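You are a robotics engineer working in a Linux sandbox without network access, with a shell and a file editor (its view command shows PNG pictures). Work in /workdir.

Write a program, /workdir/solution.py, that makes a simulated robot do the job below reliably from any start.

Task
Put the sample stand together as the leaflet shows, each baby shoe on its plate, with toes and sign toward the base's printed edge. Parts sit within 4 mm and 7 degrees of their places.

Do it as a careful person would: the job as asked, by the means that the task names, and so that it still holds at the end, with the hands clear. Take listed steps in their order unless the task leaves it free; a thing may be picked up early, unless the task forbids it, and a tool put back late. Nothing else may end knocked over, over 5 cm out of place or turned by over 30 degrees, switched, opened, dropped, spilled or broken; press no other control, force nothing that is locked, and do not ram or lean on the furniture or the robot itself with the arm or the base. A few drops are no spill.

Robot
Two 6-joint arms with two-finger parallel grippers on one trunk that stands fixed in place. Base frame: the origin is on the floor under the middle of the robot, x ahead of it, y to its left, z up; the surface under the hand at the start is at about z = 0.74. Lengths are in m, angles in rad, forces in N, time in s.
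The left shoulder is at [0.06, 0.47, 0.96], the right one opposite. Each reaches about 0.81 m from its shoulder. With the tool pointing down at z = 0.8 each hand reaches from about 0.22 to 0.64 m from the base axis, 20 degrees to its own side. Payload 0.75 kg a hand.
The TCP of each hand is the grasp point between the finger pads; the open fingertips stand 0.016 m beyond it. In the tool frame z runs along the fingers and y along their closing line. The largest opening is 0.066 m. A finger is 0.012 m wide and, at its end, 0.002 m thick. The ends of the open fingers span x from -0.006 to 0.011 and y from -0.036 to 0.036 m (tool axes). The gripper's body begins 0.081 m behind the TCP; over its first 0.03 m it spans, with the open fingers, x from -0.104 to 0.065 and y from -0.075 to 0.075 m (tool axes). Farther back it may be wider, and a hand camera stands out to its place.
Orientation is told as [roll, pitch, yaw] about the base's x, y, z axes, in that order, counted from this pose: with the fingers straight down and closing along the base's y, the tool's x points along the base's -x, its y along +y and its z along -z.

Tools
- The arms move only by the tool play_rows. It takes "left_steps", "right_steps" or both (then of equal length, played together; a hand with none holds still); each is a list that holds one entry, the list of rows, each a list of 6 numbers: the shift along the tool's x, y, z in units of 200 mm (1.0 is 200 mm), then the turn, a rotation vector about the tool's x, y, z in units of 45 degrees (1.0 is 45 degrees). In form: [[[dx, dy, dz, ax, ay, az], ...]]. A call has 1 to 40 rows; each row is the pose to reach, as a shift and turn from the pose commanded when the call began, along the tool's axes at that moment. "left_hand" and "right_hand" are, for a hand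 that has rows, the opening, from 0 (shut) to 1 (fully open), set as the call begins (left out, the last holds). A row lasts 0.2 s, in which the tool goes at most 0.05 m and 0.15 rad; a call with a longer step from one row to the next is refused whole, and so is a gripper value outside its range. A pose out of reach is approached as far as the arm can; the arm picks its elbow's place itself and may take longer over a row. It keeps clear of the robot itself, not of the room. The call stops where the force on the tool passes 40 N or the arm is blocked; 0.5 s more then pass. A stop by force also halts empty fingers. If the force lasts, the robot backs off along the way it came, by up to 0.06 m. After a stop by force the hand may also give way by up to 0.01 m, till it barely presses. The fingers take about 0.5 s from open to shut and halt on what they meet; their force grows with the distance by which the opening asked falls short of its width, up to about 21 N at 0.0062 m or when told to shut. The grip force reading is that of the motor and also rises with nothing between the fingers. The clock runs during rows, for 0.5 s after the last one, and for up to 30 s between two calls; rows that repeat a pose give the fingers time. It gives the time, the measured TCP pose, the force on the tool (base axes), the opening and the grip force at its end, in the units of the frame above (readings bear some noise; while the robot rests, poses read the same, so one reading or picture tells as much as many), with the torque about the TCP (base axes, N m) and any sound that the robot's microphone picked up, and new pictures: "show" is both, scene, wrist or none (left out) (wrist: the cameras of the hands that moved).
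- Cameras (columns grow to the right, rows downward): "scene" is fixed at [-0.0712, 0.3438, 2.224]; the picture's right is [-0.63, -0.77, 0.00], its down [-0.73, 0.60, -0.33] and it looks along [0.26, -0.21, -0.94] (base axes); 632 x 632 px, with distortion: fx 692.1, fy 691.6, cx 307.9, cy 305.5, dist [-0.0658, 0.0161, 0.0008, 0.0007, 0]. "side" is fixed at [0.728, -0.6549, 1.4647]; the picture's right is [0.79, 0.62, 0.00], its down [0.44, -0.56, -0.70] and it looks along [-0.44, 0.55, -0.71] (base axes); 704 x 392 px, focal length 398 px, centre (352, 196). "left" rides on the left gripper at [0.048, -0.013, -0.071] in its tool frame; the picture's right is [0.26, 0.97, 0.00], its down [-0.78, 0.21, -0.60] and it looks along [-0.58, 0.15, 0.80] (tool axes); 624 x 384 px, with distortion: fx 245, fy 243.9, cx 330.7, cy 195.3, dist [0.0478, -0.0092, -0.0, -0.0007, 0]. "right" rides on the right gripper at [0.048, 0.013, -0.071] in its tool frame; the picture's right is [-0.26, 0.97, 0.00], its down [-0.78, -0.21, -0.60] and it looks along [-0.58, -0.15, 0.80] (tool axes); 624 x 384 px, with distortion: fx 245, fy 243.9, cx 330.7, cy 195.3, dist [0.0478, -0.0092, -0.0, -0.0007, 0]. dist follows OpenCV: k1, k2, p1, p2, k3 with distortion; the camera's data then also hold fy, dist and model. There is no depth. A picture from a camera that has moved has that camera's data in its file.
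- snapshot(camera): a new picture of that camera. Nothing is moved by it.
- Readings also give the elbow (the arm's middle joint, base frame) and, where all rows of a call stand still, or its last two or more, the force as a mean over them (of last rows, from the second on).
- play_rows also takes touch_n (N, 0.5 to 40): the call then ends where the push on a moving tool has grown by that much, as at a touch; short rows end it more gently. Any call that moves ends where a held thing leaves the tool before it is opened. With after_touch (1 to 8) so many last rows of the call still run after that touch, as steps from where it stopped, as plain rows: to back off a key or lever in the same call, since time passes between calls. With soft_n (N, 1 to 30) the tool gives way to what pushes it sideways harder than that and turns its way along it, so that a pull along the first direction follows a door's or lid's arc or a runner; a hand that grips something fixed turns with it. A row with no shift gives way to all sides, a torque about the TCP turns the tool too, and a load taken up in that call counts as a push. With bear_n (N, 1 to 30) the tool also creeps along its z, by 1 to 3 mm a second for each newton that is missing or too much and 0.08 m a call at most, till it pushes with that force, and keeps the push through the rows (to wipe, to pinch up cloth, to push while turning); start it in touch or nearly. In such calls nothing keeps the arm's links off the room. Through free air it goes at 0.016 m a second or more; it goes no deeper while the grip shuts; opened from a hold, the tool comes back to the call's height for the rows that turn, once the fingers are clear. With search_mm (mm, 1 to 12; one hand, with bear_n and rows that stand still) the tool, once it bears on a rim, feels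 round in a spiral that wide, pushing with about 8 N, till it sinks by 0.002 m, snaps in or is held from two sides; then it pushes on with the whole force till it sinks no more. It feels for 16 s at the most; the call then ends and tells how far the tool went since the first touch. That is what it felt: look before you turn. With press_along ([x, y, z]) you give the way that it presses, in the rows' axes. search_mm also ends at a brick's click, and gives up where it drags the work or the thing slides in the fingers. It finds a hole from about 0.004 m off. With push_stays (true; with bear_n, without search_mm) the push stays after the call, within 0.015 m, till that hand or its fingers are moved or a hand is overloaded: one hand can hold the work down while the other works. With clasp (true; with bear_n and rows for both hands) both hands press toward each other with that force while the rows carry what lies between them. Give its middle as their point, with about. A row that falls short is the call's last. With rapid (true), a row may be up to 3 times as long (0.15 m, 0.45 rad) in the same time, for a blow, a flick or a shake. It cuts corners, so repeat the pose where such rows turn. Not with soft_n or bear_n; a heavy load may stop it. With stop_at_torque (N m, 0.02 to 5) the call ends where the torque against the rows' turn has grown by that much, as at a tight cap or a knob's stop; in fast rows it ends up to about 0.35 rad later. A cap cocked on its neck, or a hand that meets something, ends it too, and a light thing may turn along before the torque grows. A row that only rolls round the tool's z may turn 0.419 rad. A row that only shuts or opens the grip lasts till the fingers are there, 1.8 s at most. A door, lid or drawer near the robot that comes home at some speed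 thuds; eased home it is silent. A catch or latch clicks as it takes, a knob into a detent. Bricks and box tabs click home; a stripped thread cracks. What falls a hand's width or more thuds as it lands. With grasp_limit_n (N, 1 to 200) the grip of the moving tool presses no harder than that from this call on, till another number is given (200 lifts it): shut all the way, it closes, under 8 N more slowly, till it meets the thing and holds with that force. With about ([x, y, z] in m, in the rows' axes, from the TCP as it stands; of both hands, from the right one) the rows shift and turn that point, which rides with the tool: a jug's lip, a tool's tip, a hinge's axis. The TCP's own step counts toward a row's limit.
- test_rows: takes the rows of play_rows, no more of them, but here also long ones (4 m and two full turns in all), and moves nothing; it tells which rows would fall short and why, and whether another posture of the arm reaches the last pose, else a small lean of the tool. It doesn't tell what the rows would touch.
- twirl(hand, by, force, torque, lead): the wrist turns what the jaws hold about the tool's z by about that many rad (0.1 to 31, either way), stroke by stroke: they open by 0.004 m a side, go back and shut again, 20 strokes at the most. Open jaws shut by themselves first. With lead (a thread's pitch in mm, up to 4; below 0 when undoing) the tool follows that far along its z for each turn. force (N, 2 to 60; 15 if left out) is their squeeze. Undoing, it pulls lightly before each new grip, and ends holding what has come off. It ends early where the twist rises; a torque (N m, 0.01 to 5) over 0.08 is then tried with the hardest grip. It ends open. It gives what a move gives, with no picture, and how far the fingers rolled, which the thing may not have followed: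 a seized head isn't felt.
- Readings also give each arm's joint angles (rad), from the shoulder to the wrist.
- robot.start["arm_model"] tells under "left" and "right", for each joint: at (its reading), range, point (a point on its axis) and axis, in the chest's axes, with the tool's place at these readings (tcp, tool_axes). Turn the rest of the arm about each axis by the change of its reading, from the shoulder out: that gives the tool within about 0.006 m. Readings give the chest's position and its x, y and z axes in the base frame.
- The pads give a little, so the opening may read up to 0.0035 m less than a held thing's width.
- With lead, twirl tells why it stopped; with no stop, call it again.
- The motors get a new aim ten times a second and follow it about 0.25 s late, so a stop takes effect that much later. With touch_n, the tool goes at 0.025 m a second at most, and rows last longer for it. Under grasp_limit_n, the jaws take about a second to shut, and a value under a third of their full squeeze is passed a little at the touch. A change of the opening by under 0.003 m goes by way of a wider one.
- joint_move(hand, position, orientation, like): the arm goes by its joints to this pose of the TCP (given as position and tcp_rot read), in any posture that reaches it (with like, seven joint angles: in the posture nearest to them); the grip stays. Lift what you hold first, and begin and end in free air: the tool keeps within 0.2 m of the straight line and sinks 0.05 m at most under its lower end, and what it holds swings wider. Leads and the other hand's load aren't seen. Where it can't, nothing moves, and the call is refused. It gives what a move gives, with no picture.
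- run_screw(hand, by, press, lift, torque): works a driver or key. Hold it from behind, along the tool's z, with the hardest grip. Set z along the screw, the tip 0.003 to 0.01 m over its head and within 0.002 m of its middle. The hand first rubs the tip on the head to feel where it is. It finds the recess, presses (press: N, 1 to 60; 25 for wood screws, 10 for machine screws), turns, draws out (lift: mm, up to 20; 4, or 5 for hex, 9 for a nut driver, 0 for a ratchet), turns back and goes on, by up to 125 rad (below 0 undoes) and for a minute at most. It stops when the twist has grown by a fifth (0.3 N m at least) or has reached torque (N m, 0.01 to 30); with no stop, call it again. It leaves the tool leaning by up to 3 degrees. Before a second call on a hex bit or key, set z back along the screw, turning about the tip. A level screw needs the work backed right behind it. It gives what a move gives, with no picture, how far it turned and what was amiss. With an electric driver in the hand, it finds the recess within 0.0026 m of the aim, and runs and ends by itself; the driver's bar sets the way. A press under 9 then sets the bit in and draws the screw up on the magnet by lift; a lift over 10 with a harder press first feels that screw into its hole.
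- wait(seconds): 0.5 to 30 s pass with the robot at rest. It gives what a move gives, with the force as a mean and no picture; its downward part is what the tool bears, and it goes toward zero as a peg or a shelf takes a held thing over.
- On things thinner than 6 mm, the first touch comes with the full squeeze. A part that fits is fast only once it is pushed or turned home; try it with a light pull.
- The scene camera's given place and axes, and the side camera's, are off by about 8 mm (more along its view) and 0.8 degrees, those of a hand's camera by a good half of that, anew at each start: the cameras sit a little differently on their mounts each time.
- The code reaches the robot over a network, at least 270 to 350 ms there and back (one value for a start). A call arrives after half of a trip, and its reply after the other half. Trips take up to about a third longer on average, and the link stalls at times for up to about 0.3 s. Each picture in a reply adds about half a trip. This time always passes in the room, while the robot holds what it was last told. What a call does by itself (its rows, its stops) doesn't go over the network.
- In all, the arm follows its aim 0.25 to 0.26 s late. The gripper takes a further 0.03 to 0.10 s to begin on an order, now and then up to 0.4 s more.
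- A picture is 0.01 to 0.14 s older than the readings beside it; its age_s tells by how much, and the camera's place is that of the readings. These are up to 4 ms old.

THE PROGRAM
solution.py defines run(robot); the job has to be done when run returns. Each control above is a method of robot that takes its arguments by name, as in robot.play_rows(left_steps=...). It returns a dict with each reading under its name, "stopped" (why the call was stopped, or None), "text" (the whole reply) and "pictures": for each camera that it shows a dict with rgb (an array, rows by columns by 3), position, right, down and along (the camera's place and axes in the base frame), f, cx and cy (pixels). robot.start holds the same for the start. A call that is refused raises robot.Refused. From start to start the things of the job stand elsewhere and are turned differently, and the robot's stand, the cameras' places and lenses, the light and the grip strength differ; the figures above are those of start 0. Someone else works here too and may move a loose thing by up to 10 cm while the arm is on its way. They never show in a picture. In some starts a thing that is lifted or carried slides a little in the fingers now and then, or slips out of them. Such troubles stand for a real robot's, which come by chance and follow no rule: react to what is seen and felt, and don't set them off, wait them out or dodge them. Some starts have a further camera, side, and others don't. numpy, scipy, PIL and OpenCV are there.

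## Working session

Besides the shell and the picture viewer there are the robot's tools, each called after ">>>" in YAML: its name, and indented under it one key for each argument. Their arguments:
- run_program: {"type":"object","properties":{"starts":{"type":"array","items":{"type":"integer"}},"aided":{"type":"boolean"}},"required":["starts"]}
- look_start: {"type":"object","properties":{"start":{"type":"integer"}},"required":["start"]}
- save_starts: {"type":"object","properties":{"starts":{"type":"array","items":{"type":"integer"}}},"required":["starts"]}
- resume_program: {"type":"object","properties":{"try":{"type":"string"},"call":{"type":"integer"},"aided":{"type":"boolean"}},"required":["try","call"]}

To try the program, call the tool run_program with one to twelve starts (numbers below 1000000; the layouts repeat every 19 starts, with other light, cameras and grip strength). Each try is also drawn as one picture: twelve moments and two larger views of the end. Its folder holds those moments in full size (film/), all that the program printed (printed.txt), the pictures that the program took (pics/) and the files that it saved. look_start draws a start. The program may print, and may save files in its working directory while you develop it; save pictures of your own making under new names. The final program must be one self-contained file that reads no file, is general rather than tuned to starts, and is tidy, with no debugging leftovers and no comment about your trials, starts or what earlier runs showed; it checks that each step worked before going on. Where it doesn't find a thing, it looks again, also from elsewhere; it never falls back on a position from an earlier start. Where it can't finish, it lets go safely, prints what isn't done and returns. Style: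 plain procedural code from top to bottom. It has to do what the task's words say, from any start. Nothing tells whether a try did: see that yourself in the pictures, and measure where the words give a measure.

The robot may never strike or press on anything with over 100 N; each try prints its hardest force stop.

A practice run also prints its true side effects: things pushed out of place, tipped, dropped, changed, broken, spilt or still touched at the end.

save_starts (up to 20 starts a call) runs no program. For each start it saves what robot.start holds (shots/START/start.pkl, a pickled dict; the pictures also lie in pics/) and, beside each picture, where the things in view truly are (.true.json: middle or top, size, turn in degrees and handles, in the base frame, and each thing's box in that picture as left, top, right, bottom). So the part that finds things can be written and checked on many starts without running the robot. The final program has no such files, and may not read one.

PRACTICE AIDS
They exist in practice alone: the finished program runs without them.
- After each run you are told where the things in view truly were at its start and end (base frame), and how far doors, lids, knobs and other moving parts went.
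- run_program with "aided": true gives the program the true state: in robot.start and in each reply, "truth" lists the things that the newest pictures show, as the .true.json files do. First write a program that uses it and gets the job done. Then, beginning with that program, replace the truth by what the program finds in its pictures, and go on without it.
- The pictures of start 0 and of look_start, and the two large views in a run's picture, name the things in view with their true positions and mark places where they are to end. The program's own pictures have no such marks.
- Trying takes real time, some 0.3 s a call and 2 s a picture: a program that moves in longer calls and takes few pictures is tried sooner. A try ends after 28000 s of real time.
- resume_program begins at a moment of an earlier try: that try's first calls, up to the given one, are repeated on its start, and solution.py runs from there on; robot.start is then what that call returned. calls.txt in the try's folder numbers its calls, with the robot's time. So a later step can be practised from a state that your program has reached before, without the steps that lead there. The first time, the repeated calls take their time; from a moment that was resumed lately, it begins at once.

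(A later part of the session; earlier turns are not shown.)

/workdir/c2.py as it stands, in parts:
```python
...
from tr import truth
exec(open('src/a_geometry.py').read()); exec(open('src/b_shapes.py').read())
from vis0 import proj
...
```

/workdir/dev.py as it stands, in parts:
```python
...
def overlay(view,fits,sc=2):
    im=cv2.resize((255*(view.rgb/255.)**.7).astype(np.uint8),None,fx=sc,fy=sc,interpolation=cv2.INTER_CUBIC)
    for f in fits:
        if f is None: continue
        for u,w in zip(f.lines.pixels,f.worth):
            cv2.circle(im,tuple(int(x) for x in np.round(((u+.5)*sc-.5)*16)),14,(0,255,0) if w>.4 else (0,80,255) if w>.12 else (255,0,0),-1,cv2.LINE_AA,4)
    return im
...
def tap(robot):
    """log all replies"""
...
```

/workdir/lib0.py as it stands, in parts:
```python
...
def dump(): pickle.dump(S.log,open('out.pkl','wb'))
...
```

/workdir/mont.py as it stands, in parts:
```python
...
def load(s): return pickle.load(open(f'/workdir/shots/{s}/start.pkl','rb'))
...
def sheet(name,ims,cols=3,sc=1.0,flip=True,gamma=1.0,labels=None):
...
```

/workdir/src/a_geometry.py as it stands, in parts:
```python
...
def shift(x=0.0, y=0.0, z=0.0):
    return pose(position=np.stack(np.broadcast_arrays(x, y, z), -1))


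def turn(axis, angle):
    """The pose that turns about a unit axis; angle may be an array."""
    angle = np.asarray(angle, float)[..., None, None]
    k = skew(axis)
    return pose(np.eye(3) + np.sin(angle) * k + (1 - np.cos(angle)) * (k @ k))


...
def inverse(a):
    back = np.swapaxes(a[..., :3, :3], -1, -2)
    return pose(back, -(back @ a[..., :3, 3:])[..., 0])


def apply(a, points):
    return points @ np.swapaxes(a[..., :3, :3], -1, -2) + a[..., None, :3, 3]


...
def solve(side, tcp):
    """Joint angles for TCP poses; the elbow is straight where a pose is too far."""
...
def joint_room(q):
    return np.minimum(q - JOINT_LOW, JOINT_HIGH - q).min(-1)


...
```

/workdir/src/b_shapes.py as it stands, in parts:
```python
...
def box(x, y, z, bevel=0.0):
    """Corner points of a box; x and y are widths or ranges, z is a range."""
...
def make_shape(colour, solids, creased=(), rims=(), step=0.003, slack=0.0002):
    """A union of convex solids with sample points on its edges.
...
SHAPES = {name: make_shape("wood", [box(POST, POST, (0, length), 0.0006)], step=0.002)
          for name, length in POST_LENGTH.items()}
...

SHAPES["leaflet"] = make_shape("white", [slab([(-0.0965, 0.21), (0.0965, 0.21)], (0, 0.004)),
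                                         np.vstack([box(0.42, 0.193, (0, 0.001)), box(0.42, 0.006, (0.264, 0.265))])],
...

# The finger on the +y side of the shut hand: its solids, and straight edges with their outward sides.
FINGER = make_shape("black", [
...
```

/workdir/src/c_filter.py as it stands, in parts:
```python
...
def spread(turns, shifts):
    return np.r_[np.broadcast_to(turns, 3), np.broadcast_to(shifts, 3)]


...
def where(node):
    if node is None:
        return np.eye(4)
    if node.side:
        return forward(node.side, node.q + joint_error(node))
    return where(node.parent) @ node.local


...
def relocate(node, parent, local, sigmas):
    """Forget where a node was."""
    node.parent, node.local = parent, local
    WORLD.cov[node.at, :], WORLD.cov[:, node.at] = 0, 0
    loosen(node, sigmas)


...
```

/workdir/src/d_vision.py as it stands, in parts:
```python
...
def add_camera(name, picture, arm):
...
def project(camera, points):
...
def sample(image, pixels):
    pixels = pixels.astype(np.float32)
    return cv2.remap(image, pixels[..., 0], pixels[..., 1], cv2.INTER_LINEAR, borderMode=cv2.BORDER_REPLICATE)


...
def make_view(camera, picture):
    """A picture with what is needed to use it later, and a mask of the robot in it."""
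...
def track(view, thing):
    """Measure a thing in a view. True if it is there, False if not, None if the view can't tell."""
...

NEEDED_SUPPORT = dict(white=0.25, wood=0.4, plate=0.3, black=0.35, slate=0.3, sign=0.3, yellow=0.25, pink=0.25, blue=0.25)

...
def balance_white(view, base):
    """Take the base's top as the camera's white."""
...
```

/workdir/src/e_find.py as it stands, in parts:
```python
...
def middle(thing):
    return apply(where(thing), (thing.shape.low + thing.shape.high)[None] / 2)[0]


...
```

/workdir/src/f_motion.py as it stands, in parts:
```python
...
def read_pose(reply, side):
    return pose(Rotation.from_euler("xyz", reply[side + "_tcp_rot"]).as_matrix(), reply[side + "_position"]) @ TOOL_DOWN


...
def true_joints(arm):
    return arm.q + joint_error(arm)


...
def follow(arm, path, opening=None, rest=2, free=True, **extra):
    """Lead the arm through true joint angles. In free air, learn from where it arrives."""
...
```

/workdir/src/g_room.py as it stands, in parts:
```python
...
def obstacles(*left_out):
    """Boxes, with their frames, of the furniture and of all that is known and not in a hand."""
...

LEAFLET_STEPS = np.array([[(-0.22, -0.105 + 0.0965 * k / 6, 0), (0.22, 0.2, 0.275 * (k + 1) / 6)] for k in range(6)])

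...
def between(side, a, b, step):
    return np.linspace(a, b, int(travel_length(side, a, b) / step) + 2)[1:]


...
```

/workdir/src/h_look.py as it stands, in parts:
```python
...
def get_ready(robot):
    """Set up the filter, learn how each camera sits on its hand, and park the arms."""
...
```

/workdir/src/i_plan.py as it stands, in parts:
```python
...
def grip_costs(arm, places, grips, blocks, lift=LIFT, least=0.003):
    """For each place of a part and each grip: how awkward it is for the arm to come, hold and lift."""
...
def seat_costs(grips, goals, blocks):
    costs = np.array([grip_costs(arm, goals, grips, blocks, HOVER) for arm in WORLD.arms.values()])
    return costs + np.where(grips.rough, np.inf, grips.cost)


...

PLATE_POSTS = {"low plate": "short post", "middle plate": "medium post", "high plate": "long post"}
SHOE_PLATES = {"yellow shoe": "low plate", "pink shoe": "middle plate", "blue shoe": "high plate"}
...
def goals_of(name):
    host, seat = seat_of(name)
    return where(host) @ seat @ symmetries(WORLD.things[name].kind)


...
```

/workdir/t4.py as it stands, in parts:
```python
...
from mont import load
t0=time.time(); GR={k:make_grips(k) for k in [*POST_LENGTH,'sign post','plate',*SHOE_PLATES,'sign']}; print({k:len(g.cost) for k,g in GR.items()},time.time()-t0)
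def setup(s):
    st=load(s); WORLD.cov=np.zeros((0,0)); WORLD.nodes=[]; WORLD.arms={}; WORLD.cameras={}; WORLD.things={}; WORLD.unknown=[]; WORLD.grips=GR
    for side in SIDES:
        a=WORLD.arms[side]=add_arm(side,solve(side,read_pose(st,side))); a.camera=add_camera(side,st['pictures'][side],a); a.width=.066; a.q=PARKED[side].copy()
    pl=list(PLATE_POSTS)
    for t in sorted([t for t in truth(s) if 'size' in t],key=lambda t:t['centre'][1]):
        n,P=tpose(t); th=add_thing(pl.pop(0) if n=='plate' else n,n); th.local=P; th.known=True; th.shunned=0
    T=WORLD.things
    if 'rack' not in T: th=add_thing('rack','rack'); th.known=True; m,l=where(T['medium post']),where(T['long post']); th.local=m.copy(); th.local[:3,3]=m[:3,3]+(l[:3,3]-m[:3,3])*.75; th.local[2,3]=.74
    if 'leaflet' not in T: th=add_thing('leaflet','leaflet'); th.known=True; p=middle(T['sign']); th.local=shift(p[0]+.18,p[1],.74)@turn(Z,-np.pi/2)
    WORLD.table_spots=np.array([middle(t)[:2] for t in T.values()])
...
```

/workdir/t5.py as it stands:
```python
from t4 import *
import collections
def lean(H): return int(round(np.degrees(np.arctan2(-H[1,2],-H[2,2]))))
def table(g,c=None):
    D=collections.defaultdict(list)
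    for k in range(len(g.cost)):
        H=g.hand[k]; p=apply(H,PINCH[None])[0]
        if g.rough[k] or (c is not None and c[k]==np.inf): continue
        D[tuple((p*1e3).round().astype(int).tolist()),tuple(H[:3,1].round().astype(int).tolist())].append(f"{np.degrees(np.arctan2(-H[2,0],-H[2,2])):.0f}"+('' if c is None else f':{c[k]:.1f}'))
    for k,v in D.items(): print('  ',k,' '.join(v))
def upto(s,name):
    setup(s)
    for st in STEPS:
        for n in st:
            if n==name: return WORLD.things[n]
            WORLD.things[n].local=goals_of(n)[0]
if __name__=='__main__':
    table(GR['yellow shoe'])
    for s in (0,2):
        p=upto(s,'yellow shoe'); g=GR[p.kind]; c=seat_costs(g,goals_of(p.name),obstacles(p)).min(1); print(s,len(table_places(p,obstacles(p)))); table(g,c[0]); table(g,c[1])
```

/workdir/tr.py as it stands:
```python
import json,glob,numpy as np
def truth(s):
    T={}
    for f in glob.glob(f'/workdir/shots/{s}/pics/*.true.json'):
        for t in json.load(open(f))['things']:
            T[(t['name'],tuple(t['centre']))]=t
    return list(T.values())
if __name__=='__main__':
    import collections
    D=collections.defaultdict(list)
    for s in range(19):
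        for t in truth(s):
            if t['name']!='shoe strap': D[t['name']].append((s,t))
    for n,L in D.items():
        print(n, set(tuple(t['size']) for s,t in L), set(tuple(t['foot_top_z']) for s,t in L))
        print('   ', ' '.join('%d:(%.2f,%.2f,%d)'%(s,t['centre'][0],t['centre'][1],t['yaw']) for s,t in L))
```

View /workdir/v/a.png

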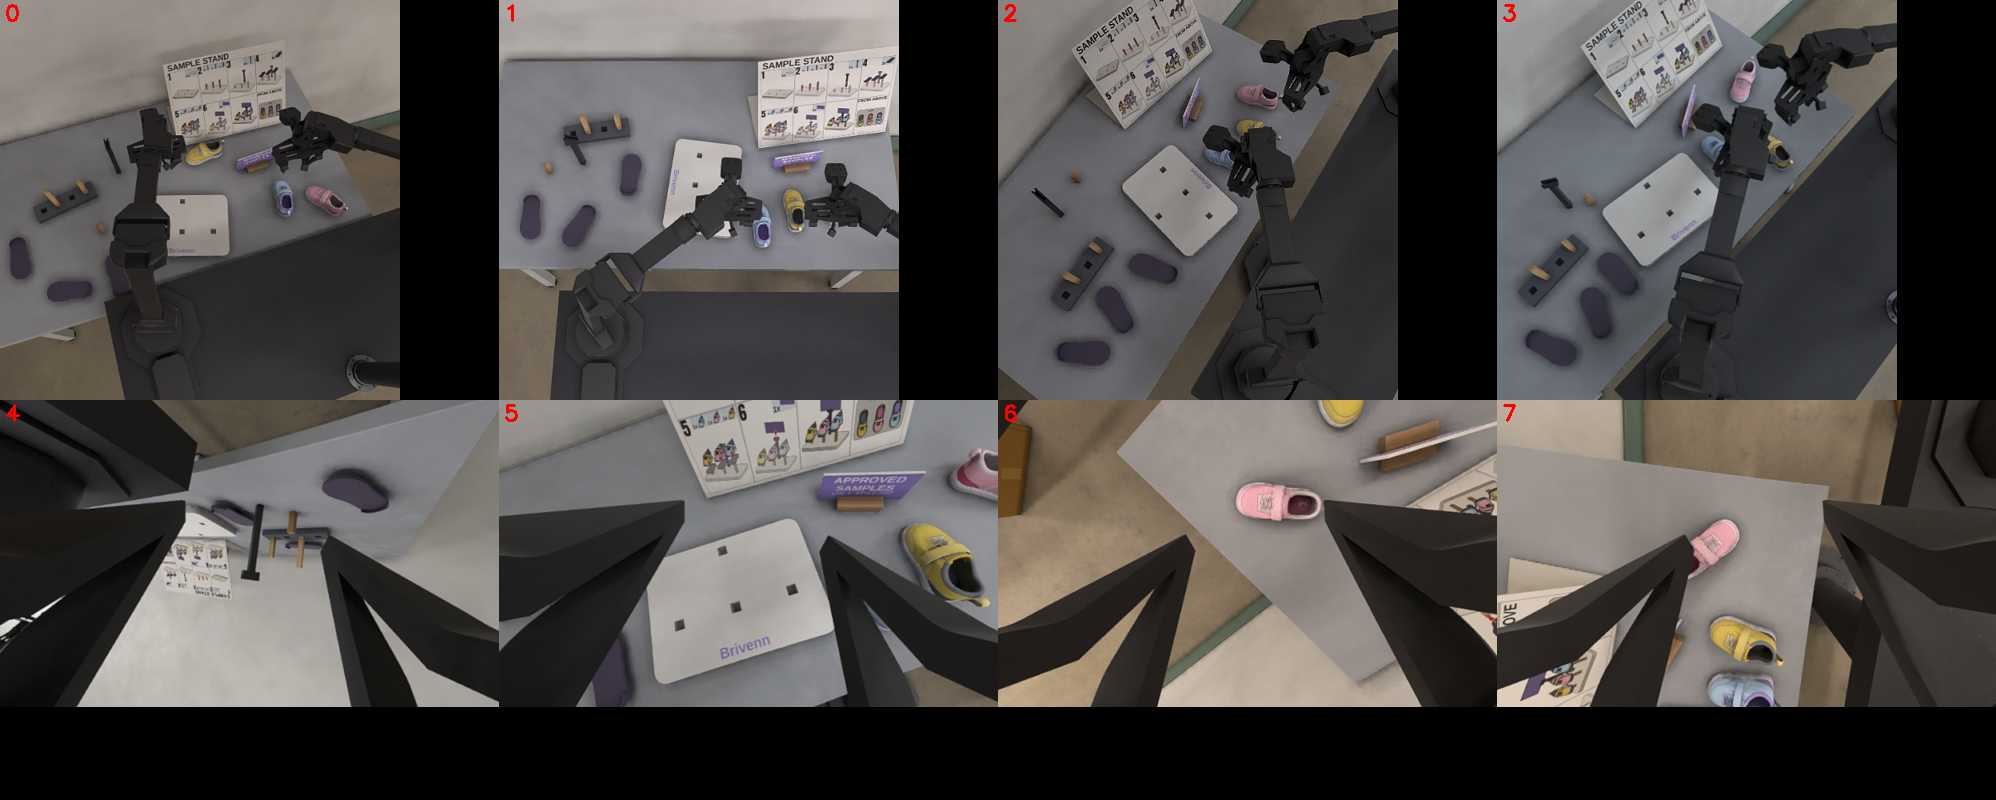

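```bash
cd /workdir; python3 - <<'E'
s=open('src/b_shapes.py').read()
a=s.index('SHAPES["leaflet"]'); b=s.index('# The finger on')
s=s[:a]+'''SHEET = shift(y=-0.0965) @ turn(X, np.radians(63))
SHAPES["leaflet"] = make_shape("paper", [apply(SHEET, box(0.42, (0, 0.297), (-0.002, 0)))], step=0.008, slack=0.001)

'''+s[b:]
open('src/b_shapes.py','w').write(s)
s=open('src/d_vision.py').read()
s=s.replace('''           "wood":''','''           "paper": ((-0.02, 0.025), (-0.03, 0.022), (-0.3, 0.5)),
           "wood":''').replace("white=0.25,","white=0.25, paper=0.15,")
open('src/d_vision.py','w').write(s)
s=open('src/e_find.py').read()
s+='''

def locate_leaflet(leaflet, view):
    """Find the leaning sheet in the scene picture: it is the patch with dark print on white."""
    grey = view.rgb.astype(np.float32).mean(2)
    paper = cv2.morphologyEx(grey, cv2.MORPH_CLOSE, np.ones((7, 7)))
    ink = cv2.GaussianBlur((grey < 0.8 * paper).astype(np.float32), (0, 0), 4)
    clear = view.hidden < 0.1
    bright = np.clip(paper / np.percentile(paper[clear & (ink > 0.1)], 85) * 4 - 2.8, 0, 1)
    like = np.where(clear, cv2.GaussianBlur(bright * (0.35 + np.minimum(ink * 8, 0.65)), (0, 0), 1.5), 0.3).astype(np.float32)
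    grid = np.array([(x, y, 0) for x in np.linspace(-1.1, 1.1, 12) for y in np.linspace(-1.14, 1.14, 9)])
    inside = np.abs(grid).max(1) < 1
    points, weight = apply(SHEET, grid * (0.21, 0.1485, 0) + (0, 0.1485, 0)), np.where(inside, 1 / inside.sum(), -0.7 / (~inside).sum())
    centre, span = np.array([0.7, 0.2, -np.pi / 2]), np.array([0.3, 0.9, 0.8])
    for count in (30000, 4000, 2000, 2000):
        x, y, yaw = (centre + span * RANDOM.uniform(-1, 1, (count, 3))).T
        places = shift(x, y, TABLE) @ turn(Z, yaw)
        scores = sample(like, project(view.camera, apply(inverse(view.eye) @ places, points))) @ weight
        centre, span = np.array([x, y, yaw])[:, scores.argmax()], np.minimum(span / 2, (0.05, 0.05, 0.2))
    leaflet.support = scores.max()
    if scores.max() > 0.3:
        relocate(leaflet, None, places[scores.argmax()], spread((0.005, 0.002, 0.05), (0.02, 0.02, 0.001)))
        leaflet.known = True
        track(view, leaflet)
    return leaflet.known
'''
open('src/e_find.py','w').write(s)
E
cat > t7.py <<'E'
from t4 import *
from mont import *
ims=[]; LF={}
for s in range(19):
    setup(s); st=load(s); T=WORLD.things
    for side,a in WORLD.arms.items(): a.q=solve(side,read_pose(st,side))
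    c=add_camera('scene',st['pictures']['scene'],None); v=make_view(c,st['pictures']['scene']); lf=T['leaflet']; lf.known=False
    ok=track(v,T['base']); balance_white(v,T['base']); v=make_view(c,st['pictures']['scene']); t0=time.time()
    locate_leaflet(lf,v); P=where(lf); LF[s]=P
    print(s,ok,'%.2f %.2f'%(lf.support,lf.fit.support),P[:2,3]*1e3,np.degrees(np.arctan2(P[1,0],P[0,0])).round(),round(time.time()-t0,1),end=' | ')
    ims.append(overlay(v,[lf.fit,T['base'].fit],1)[:420,100:])
pickle.dump(LF,open('leaf.pkl','wb')); sheet('a',ims,5,.7,False)
E
python3 t7.py
```

```text
{'short post': 320, 'medium post': 320, 'long post': 288, 'sign post': 274, 'plate': 173, 'yellow shoe': 112, 'pink shoe': 112, 'blue shoe': 112, 'sign': 442} 0.5961520671844482
0 True 0.78 0.56 [ 753.9 -199.4] -88.0 1.0 | 1 True 0.79 0.50 [762.9 -51.4] -92.0 0.6 | 2 True 0.71 0.45 [756.3  38.3] -91.0 0.6 | 3 True 0.82 0.64 [773.4 -14.8] -84.0 0.5 | 4 True 0.74 0.53 [ 781.9 -159. ] -81.0 0.5 | 5 True 0.61 0.46 [677.6 -51.4] -86.0 0.9 | 6 True 0.78 0.57 [726.  -50.1] -90.0 0.7 | 7 True 0.77 0.56 [792.2 -35.5] -85.0 0.9 | 8 True 0.77 0.57 [ 834.1 -135.5] -99.0 0.7 | 9 True 0.82 0.57 [767.6   9.9] -98.0 0.7 | 10 True 0.72 0.58 [ 729.9 -158.7] -92.0 0.8 | 11 True 0.75 0.61 [799.6 -79.7] -103.0 0.7 | 12 True 0.70 0.56 [829.2 -78.5] -90.0 0.8 | 13 True 0.67 0.56 [ 752.5 -196.5] -99.0 0.5 | 14 True 0.76 0.54 [ 766.5 -239.6] -96.0 0.5 | 15 True 0.75 0.54 [739.5 -62.2] -94.0 0.8 | 16 True 0.84 0.56 [ 656.3 -175.3] -86.0 0.7 | 17 True 0.71 0.55 [ 785.2 -143.4] -88.0 0.8 | 18 True 0.79 0.57 [852.3 -13.7] -89.0 0.5 | 
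```

View /workdir/v/a.png

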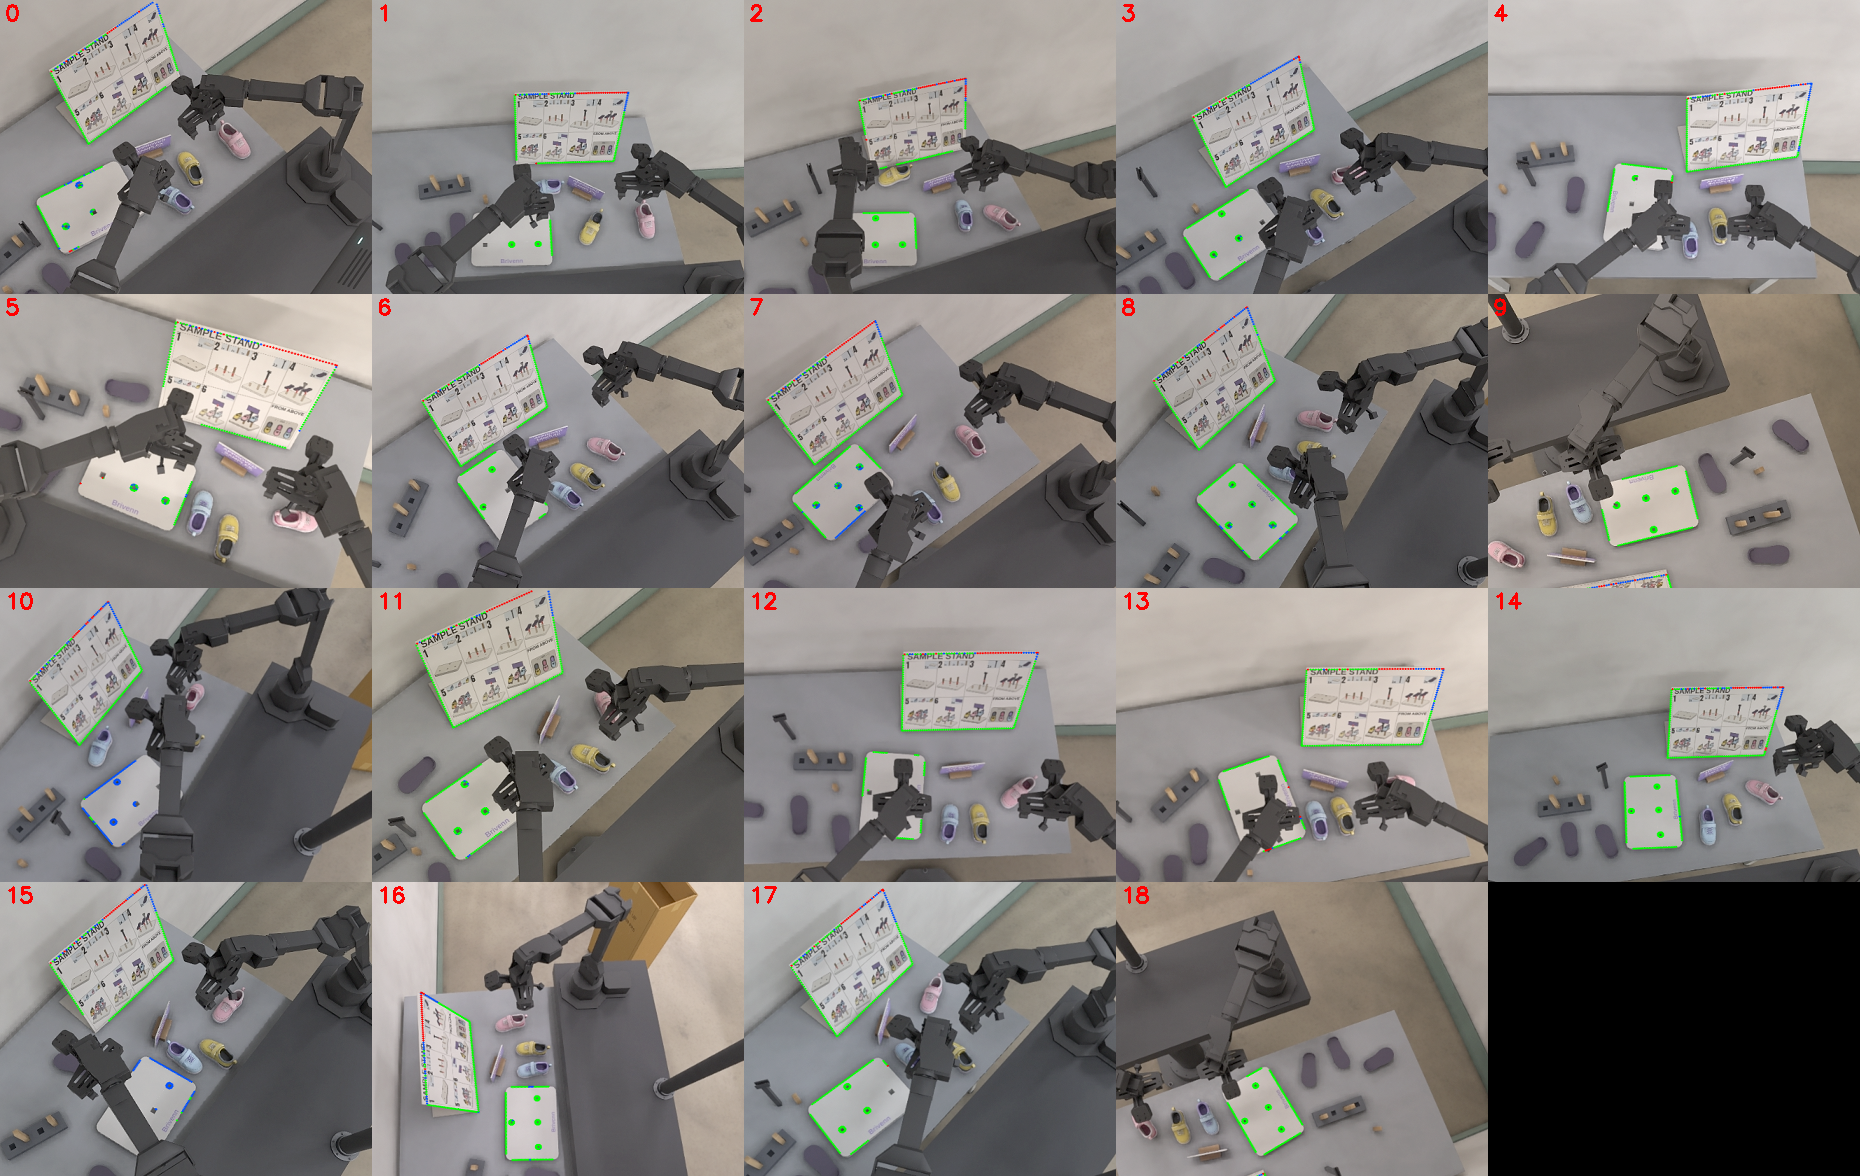

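```bash
cd /workdir; ls -la leaf.pkl v/a.png; wc -l src/*.py
```

```text
-rw-r--r-- 1 agent agent    3200 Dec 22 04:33 leaf.pkl
-rw-r--r-- 1 agent agent 2908911 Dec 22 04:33 v/a.png
  136 src/a_geometry.py
  136 src/b_shapes.py
  122 src/c_filter.py
  344 src/d_vision.py
  175 src/e_find.py
  107 src/f_motion.py
  148 src/g_room.py
  142 src/h_look.py
  227 src/i_plan.py
 1537 total
```

```bash
cd /workdir; python3 - <<'E'
s=open('src/g_room.py').read()
s=s.replace("np.array([[(-0.22, -0.105 + 0.0965 * k / 6, 0), (0.22, 0.2, 0.275 * (k + 1) / 6)] for k in range(6)])","np.array([[(-0.216, -0.1 + 0.135 * k / 9, 0), (0.216, 0.2, 0.27 * (k + 1) / 9)] for k in range(9)])")
open('src/g_room.py','w').write(s)
s=open('t4.py').read()
s=s.replace("p=middle(T['sign']); th.local=shift(p[0]+.18,p[1],.74)@turn(Z,-np.pi/2)","th.local=pickle.load(open('leaf.pkl','rb'))[s]")
s=s.replace("print({k:len(g.cost) for k,g in GR.items()},time.time()-t0)","pass")
open('t4.py','w').write(s)
E
cat > t6.py <<'E'
from t5 import *
def why(p):
    g=GR[p.kind]; B=obstacles(p); P=where(p)
    for a in WORLD.arms.values():
        d=P[:3,3]-SHOULDER[a.side]; q=solve(a.side,P@g.hand); r=joint_room(q); k=r.argmax()
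        print('  ',a.side,'dist %.3f dir %.0f yaw %.0f'%(np.hypot(*d[:2]),np.degrees(np.arctan2(d[1],d[0])),np.degrees(np.arctan2(P[1,0],P[0,0]))),'ik',(r>.03).sum(),'best %.2f'%r[k],(q[k]*100).round(),'free',(grip_costs(a,P[None],g,None)<9).sum(),'clear',(grip_costs(a,P[None],g,B)<9).sum(),'seat',(seat_costs(g,goals_of(p.name),B)[SIDES.index(a.side)].min(0)<99).sum())
for s,n in ((2,'yellow shoe'),(4,'sign'),(8,'sign'),(17,'sign'),(8,'short post'),(9,'high plate'),(11,'high plate'),(15,'high plate'),(5,'blue shoe')):
    p=upto(s,n)
    if 'plate' in n:
        setup(s); p=max([t for t in WORLD.things.values() if t.kind=='plate'],key=lambda t:middle(t)[0])
    print(s,n); why(p)
E
python3 t6.py
```

```text
2 yellow shoe
   left dist 0.614 dir -29 yaw 1 ik 23 best 0.14 [ -29.  103.   99.  -59.  104. -159.] free 23 clear 19 seat 17
   right dist 0.839 dir 50 yaw 1 ik 0 best -0.20 [ 91. 137.  20. -22. 185. -71.] free 0 clear 0 seat 0
4 sign
   left dist 0.769 dir -46 yaw -80 ik 0 best -0.08 [ -57.  125.   66. -116.   77. -162.] free 0 clear 0 seat 130
   right dist 0.662 dir 36 yaw -80 ik 0 best -0.11 [ 33. 128.  40.  70. 139. 162.] free 0 clear 0 seat 0
8 sign
   left dist 0.801 dir -45 yaw -76 ik 0 best -0.20 [-79. 135.  20.  19. 190.  57.] free 0 clear 0 seat 107
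   right dist 0.685 dir 34 yaw -76 ik 0 best -0.20 [ 56. 134.  20.  33. 149. 188.] free 0 clear 0 seat 0
17 sign
   left dist 0.754 dir -46 yaw -60 ik 28 best 0.14 [ -73.  103.   91.  -38.   56. -257.] free 24 clear 0 seat 178
   right dist 0.652 dir 37 yaw -60 ik 0 best -0.20 [ 62. 134.  20.  35. 157. 168.] free 0 clear 0 seat 7
8 short post
   left dist 0.746 dir -13 yaw -57 ik 0 best -0.06 [-22. 123.  65.   2.  39.  -3.] free 0 clear 0 seat 96
   right dist 1.065 dir 47 yaw -57 ik 0 best -0.20 [ 75. 136.  20.  34. 152. 174.] free 0 clear 0 seat 0
9 high plate
   left dist 0.686 dir 8 yaw -16 ik 4 best 0.10 [  -4.  107.   97.   75.   66. -147.] free 4 clear 0 seat 47
   right dist 1.242 dir 57 yaw -16 ik 0 best -0.20 [ 99. 137.  20.   0. 157. -30.] free 0 clear 0 seat 0
11 high plate
   left dist 0.652 dir -12 yaw 4 ik 2 best 0.10 [-13. 107.  97. -77.  68. 151.] free 2 clear 0 seat 20
   right dist 1.031 dir 52 yaw 4 ik 0 best -0.20 [ 90. 137.  20.   0. 157. -74.] free 0 clear 0 seat 0
15 high plate
   left dist 0.596 dir -17 yaw -72 ik 71 best 0.37 [ -56.   80.  166.  153.   63. -218.] free 71 clear 41 seat 43
   right dist 0.955 dir 53 yaw -72 ik 0 best -0.20 [ 94. 137.  20.  -0. 158.  62.] free 0 clear 0 seat 0
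5 blue shoe
   left dist 0.594 dir -65 yaw -89 ik 29 best 0.20 [-133.   97.  100.   38.  112.  164.] free 29 clear 0 seat 44
   right dist 0.472 dir 58 yaw -89 ik 65 best 0.56 [ 109.   61.  166.    0.   87. -206.] free 64 clear 0 seat 32
```

```bash
cd /workdir; python3 -c "
from mont import *
m=load(0)['arm_model']['left']; print([j['range'] for j in m['joints']] if 'joints' in m else m)"
cat > solution.py <<'E'
import glob
for f in sorted(glob.glob('/workdir/src/[a-h]_*.py')): exec(compile(open(f).read(),f,'exec'))
exec(open('/workdir/dev.py').read())
def run(robot):
    np.set_printoptions(precision=3)
    robot=tap(robot); get_ready(robot); WORLD.unknown=[]; L=WORLD.arms['left']
    follow(L,between('left',true_joints(L),np.array([.9,-.2,1.7,0,.8,0]),.04))
    for q in ([1.5,.8,.9,0,.6,0],[1.5,1.15,.6,0,.5,0],[1.5,1.2,.6,0,.5,0],[1.5,1.23,.6,0,.4,0],[1.5,1.25,.6,0,.3,0],[1.5,1.22,.6,0,.2,0],[1.5,1.22,.6,.3,.1,0],[1.5,1.22,.6,.3,.04,-.3],[1.5,1.22,.35,0,.4,0],[1.5,1.2,.28,0,.4,0],[1.5,1.1,.22,0,.4,0]):
        q=np.array(q); r=follow(L,between('left',true_joints(L),q,.02)); print(q,true_joints(L)-q,r['left_joint angles'],r['stopped'],'short' in r['text'])
    follow(L,between('left',true_joints(L),np.array([.9,-.2,1.7,0,.8,0]),.04))
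E
```

```text
{'at': [1.07198, 0.39095, 0.0, 1.05697, 0.00017, 1.7106, 1.06692], 'range': [[-3.05433, 3.05433], [-1.81514, 1.22173], [0.0, 0.0], [0.03491, 3.10669], [-3.05433, 3.05433], [-1.8326, 2.19911], [-3.05433, 3.05433]], 'point': [[0.06, 0.47, -0.048], [0.06, 0.47, 0.0], [0.06, 0.47, 0.0], [0.141, 0.3213, 0.2547], [0.236, 0.147, 0.2792], [0.2835, 0.0598, 0.2915], [0.2826, 0.0614, 0.1867]], 'axis': [[0.0, 0.0, -1.0], [0.8781, 0.4784, 0.0], [0.0, 0.0, 0.0], [0.8781, 0.4784, 0.0], [-0.4748, 0.8715, -0.1226], [0.8782, 0.4784, -0.0002], [0.0082, -0.0147, 0.9999]], 'slides': [False, False, False, False, False, False, False], 'tcp': [0.2819, 0.0628, 0.0917], 'tool_axes': [[-1.0, 0.0042, 0.0075], [0.0043, 0.9999, 0.0147], [-0.0074, 0.0147, -0.9999]]}
```

>>> run_program:
  starts: [16]
  aided: true

```text
start 16: the program ran to its end; ended at 52 s after 21 calls; force stops 0; side effects: none; picture: runs/016_start16/film.png
truly, at the start (base frame, m): stand base middle [0.328, 0.088, 0.752], turned -93.0 degrees; short post middle [0.458, 0.526, 0.767], turned -167.0 degrees; shoe plate middle [0.372, 0.546, 0.752], turned -170.0 degrees; yellow baby shoe middle [0.299, -0.23, 0.773], turned -100.0 degrees; medium post middle [0.564, 0.252, 0.787], turned -103.0 degrees; shoe plate middle [0.351, 0.406, 0.752], turned -97.0 degrees; pink baby shoe middle [0.384, -0.362, 0.773], turned -82.0 degrees; long post middle [0.587, 0.35, 0.802], turned -103.0 degrees; shoe plate middle [0.302, 0.306, 0.752], turned -101.0 degrees; light blue baby shoe middle [0.3, -0.137, 0.773], turned -88.0 degrees; sign post middle [0.443, 0.3, 0.831], turned -167.0 degrees; purple sign middle [0.455, -0.166, 0.781], turned -110.0 degrees; shoe strap middle [0.306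, -0.232, 0.79], turned to -0.0 degrees (shut 0.0, open 110.0); shoe strap middle [0.391, -0.361, 0.79], turned to -0.0 degrees (shut 0.0, open 110.0); shoe strap middle [0.308, -0.137, 0.79], turned to -0.0 degrees (shut 0.0, open 110.0); sign block middle [0.455, -0.166, 0.749], turned -110.0 degrees
truly, at the end (base frame, m): stand base middle [0.328, 0.088, 0.752], turned -93.0 degrees; short post middle [0.458, 0.526, 0.767], turned -167.0 degrees; shoe plate middle [0.372, 0.546, 0.752], turned -170.0 degrees; yellow baby shoe middle [0.299, -0.23, 0.773], turned -100.0 degrees; medium post middle [0.564, 0.252, 0.787], turned -103.0 degrees; shoe plate middle [0.351, 0.406, 0.752], turned -97.0 degrees; pink baby shoe middle [0.384, -0.362, 0.773], turned -82.0 degrees; long post middle [0.587, 0.35, 0.802], turned -103.0 degrees; shoe plate middle [0.302, 0.306, 0.752], turned -101.0 degrees; light blue baby shoe middle [0.3, -0.137, 0.773], turned -88.0 degrees; sign post middle [0.443, 0.3, 0.831], turned -167.0 degrees; purple sign middle [0.455, -0.166, 0.781], turned -110.0 degrees; shoe strap middle [0.391, -0.361, 0.79], turned to -0.0 degrees (shut 0.0, open 110.0)
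truly, parts that move: shoe strap turns from 0 (shut) to 110 (open) degrees: -0 at the start, -0 to -0 on the way, -0 at the end; shoe strap turns from 0 (shut) to 110 (open) degrees: -0 at the start, -0 to -0 on the way, -0 at the end; shoe strap turns from 0 (shut) to 110 (open) degrees: -0 at the start, -0 to -0 on the way, -0 at the end; shoe strap turns from 0 (shut) to 110 (open) degrees: -0 at the start, -0 to -0 on the way, -0 at the end
[1.5 0.8 0.9 0.  0.6 0. ] [ 0.004 -0.001  0.007 -0.006 -0.007  0.009] [-1.504, 0.799, 0.0, 0.904, 0.005, 0.595, -0.009] None False
[1.5  1.15 0.6  0.   0.5  0.  ] [-0.003 -0.008  0.022  0.008 -0.005 -0.003] [-1.497, 1.141, 0.0, 0.625, -0.005, 0.494, 0.0] None False
[1.5 1.2 0.6 0.  0.5 0. ] [0.    0.004 0.003 0.    0.001 0.003] [-1.499, 1.204, 0.0, 0.602, 0.0, 0.503, -0.002] None False
[1.5  1.23 0.6  0.   0.4  0.  ] [ 0.    -0.002  0.005  0.005 -0.006 -0.007] [-1.501, 1.229, 0.0, 0.606, -0.005, 0.394, 0.007] None False
[1.5  1.25 0.6  0.   0.3  0.  ] [ 0.    -0.022  0.02   0.012  0.037 -0.013] [-1.501, 1.229, 0.0, 0.62, -0.01, 0.339, 0.01] None True
[1.5  1.22 0.6  0.   0.2  0.  ] [ 0.001  0.001 -0.028 -0.013  0.064  0.019] [-1.501, 1.222, 0.0, 0.572, 0.012, 0.265, -0.019] None False
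[1.5  1.22 0.6  0.3  0.1  0.  ] [ 0.    -0.008  0.009 -0.075  0.041  0.078] [-1.501, 1.213, 0.0, 0.606, -0.211, 0.143, -0.093] None False
[ 1.5   1.22  0.6   0.3   0.04 -0.3 ] [ 0.    -0.008  0.008 -0.127  0.047  0.128] [-1.501, 1.213, 0.0, 0.607, -0.164, 0.087, 0.162] None False
[1.5  1.22 0.35 0.   0.4  0.  ] [ 0.001  0.01  -0.013 -0.     0.053  0.002] [-1.501, 1.236, 0.0, 0.325, 0.0, 0.461, -0.002] None False
[1.5  1.2  0.28 0.   0.4  0.  ] [ 0.001  0.032  0.049 -0.     0.062  0.001] [-1.501, 1.237, 0.0, 0.318, -0.002, 0.469, -0.002] None True
[1.5  1.1  0.22 0.   0.4  0.  ] [ 0.002  0.138 -0.024 -0.002  0.151  0.003] [-1.501, 1.222, 0.0, 0.23, 0.0, 0.534, -0.002] None True
```

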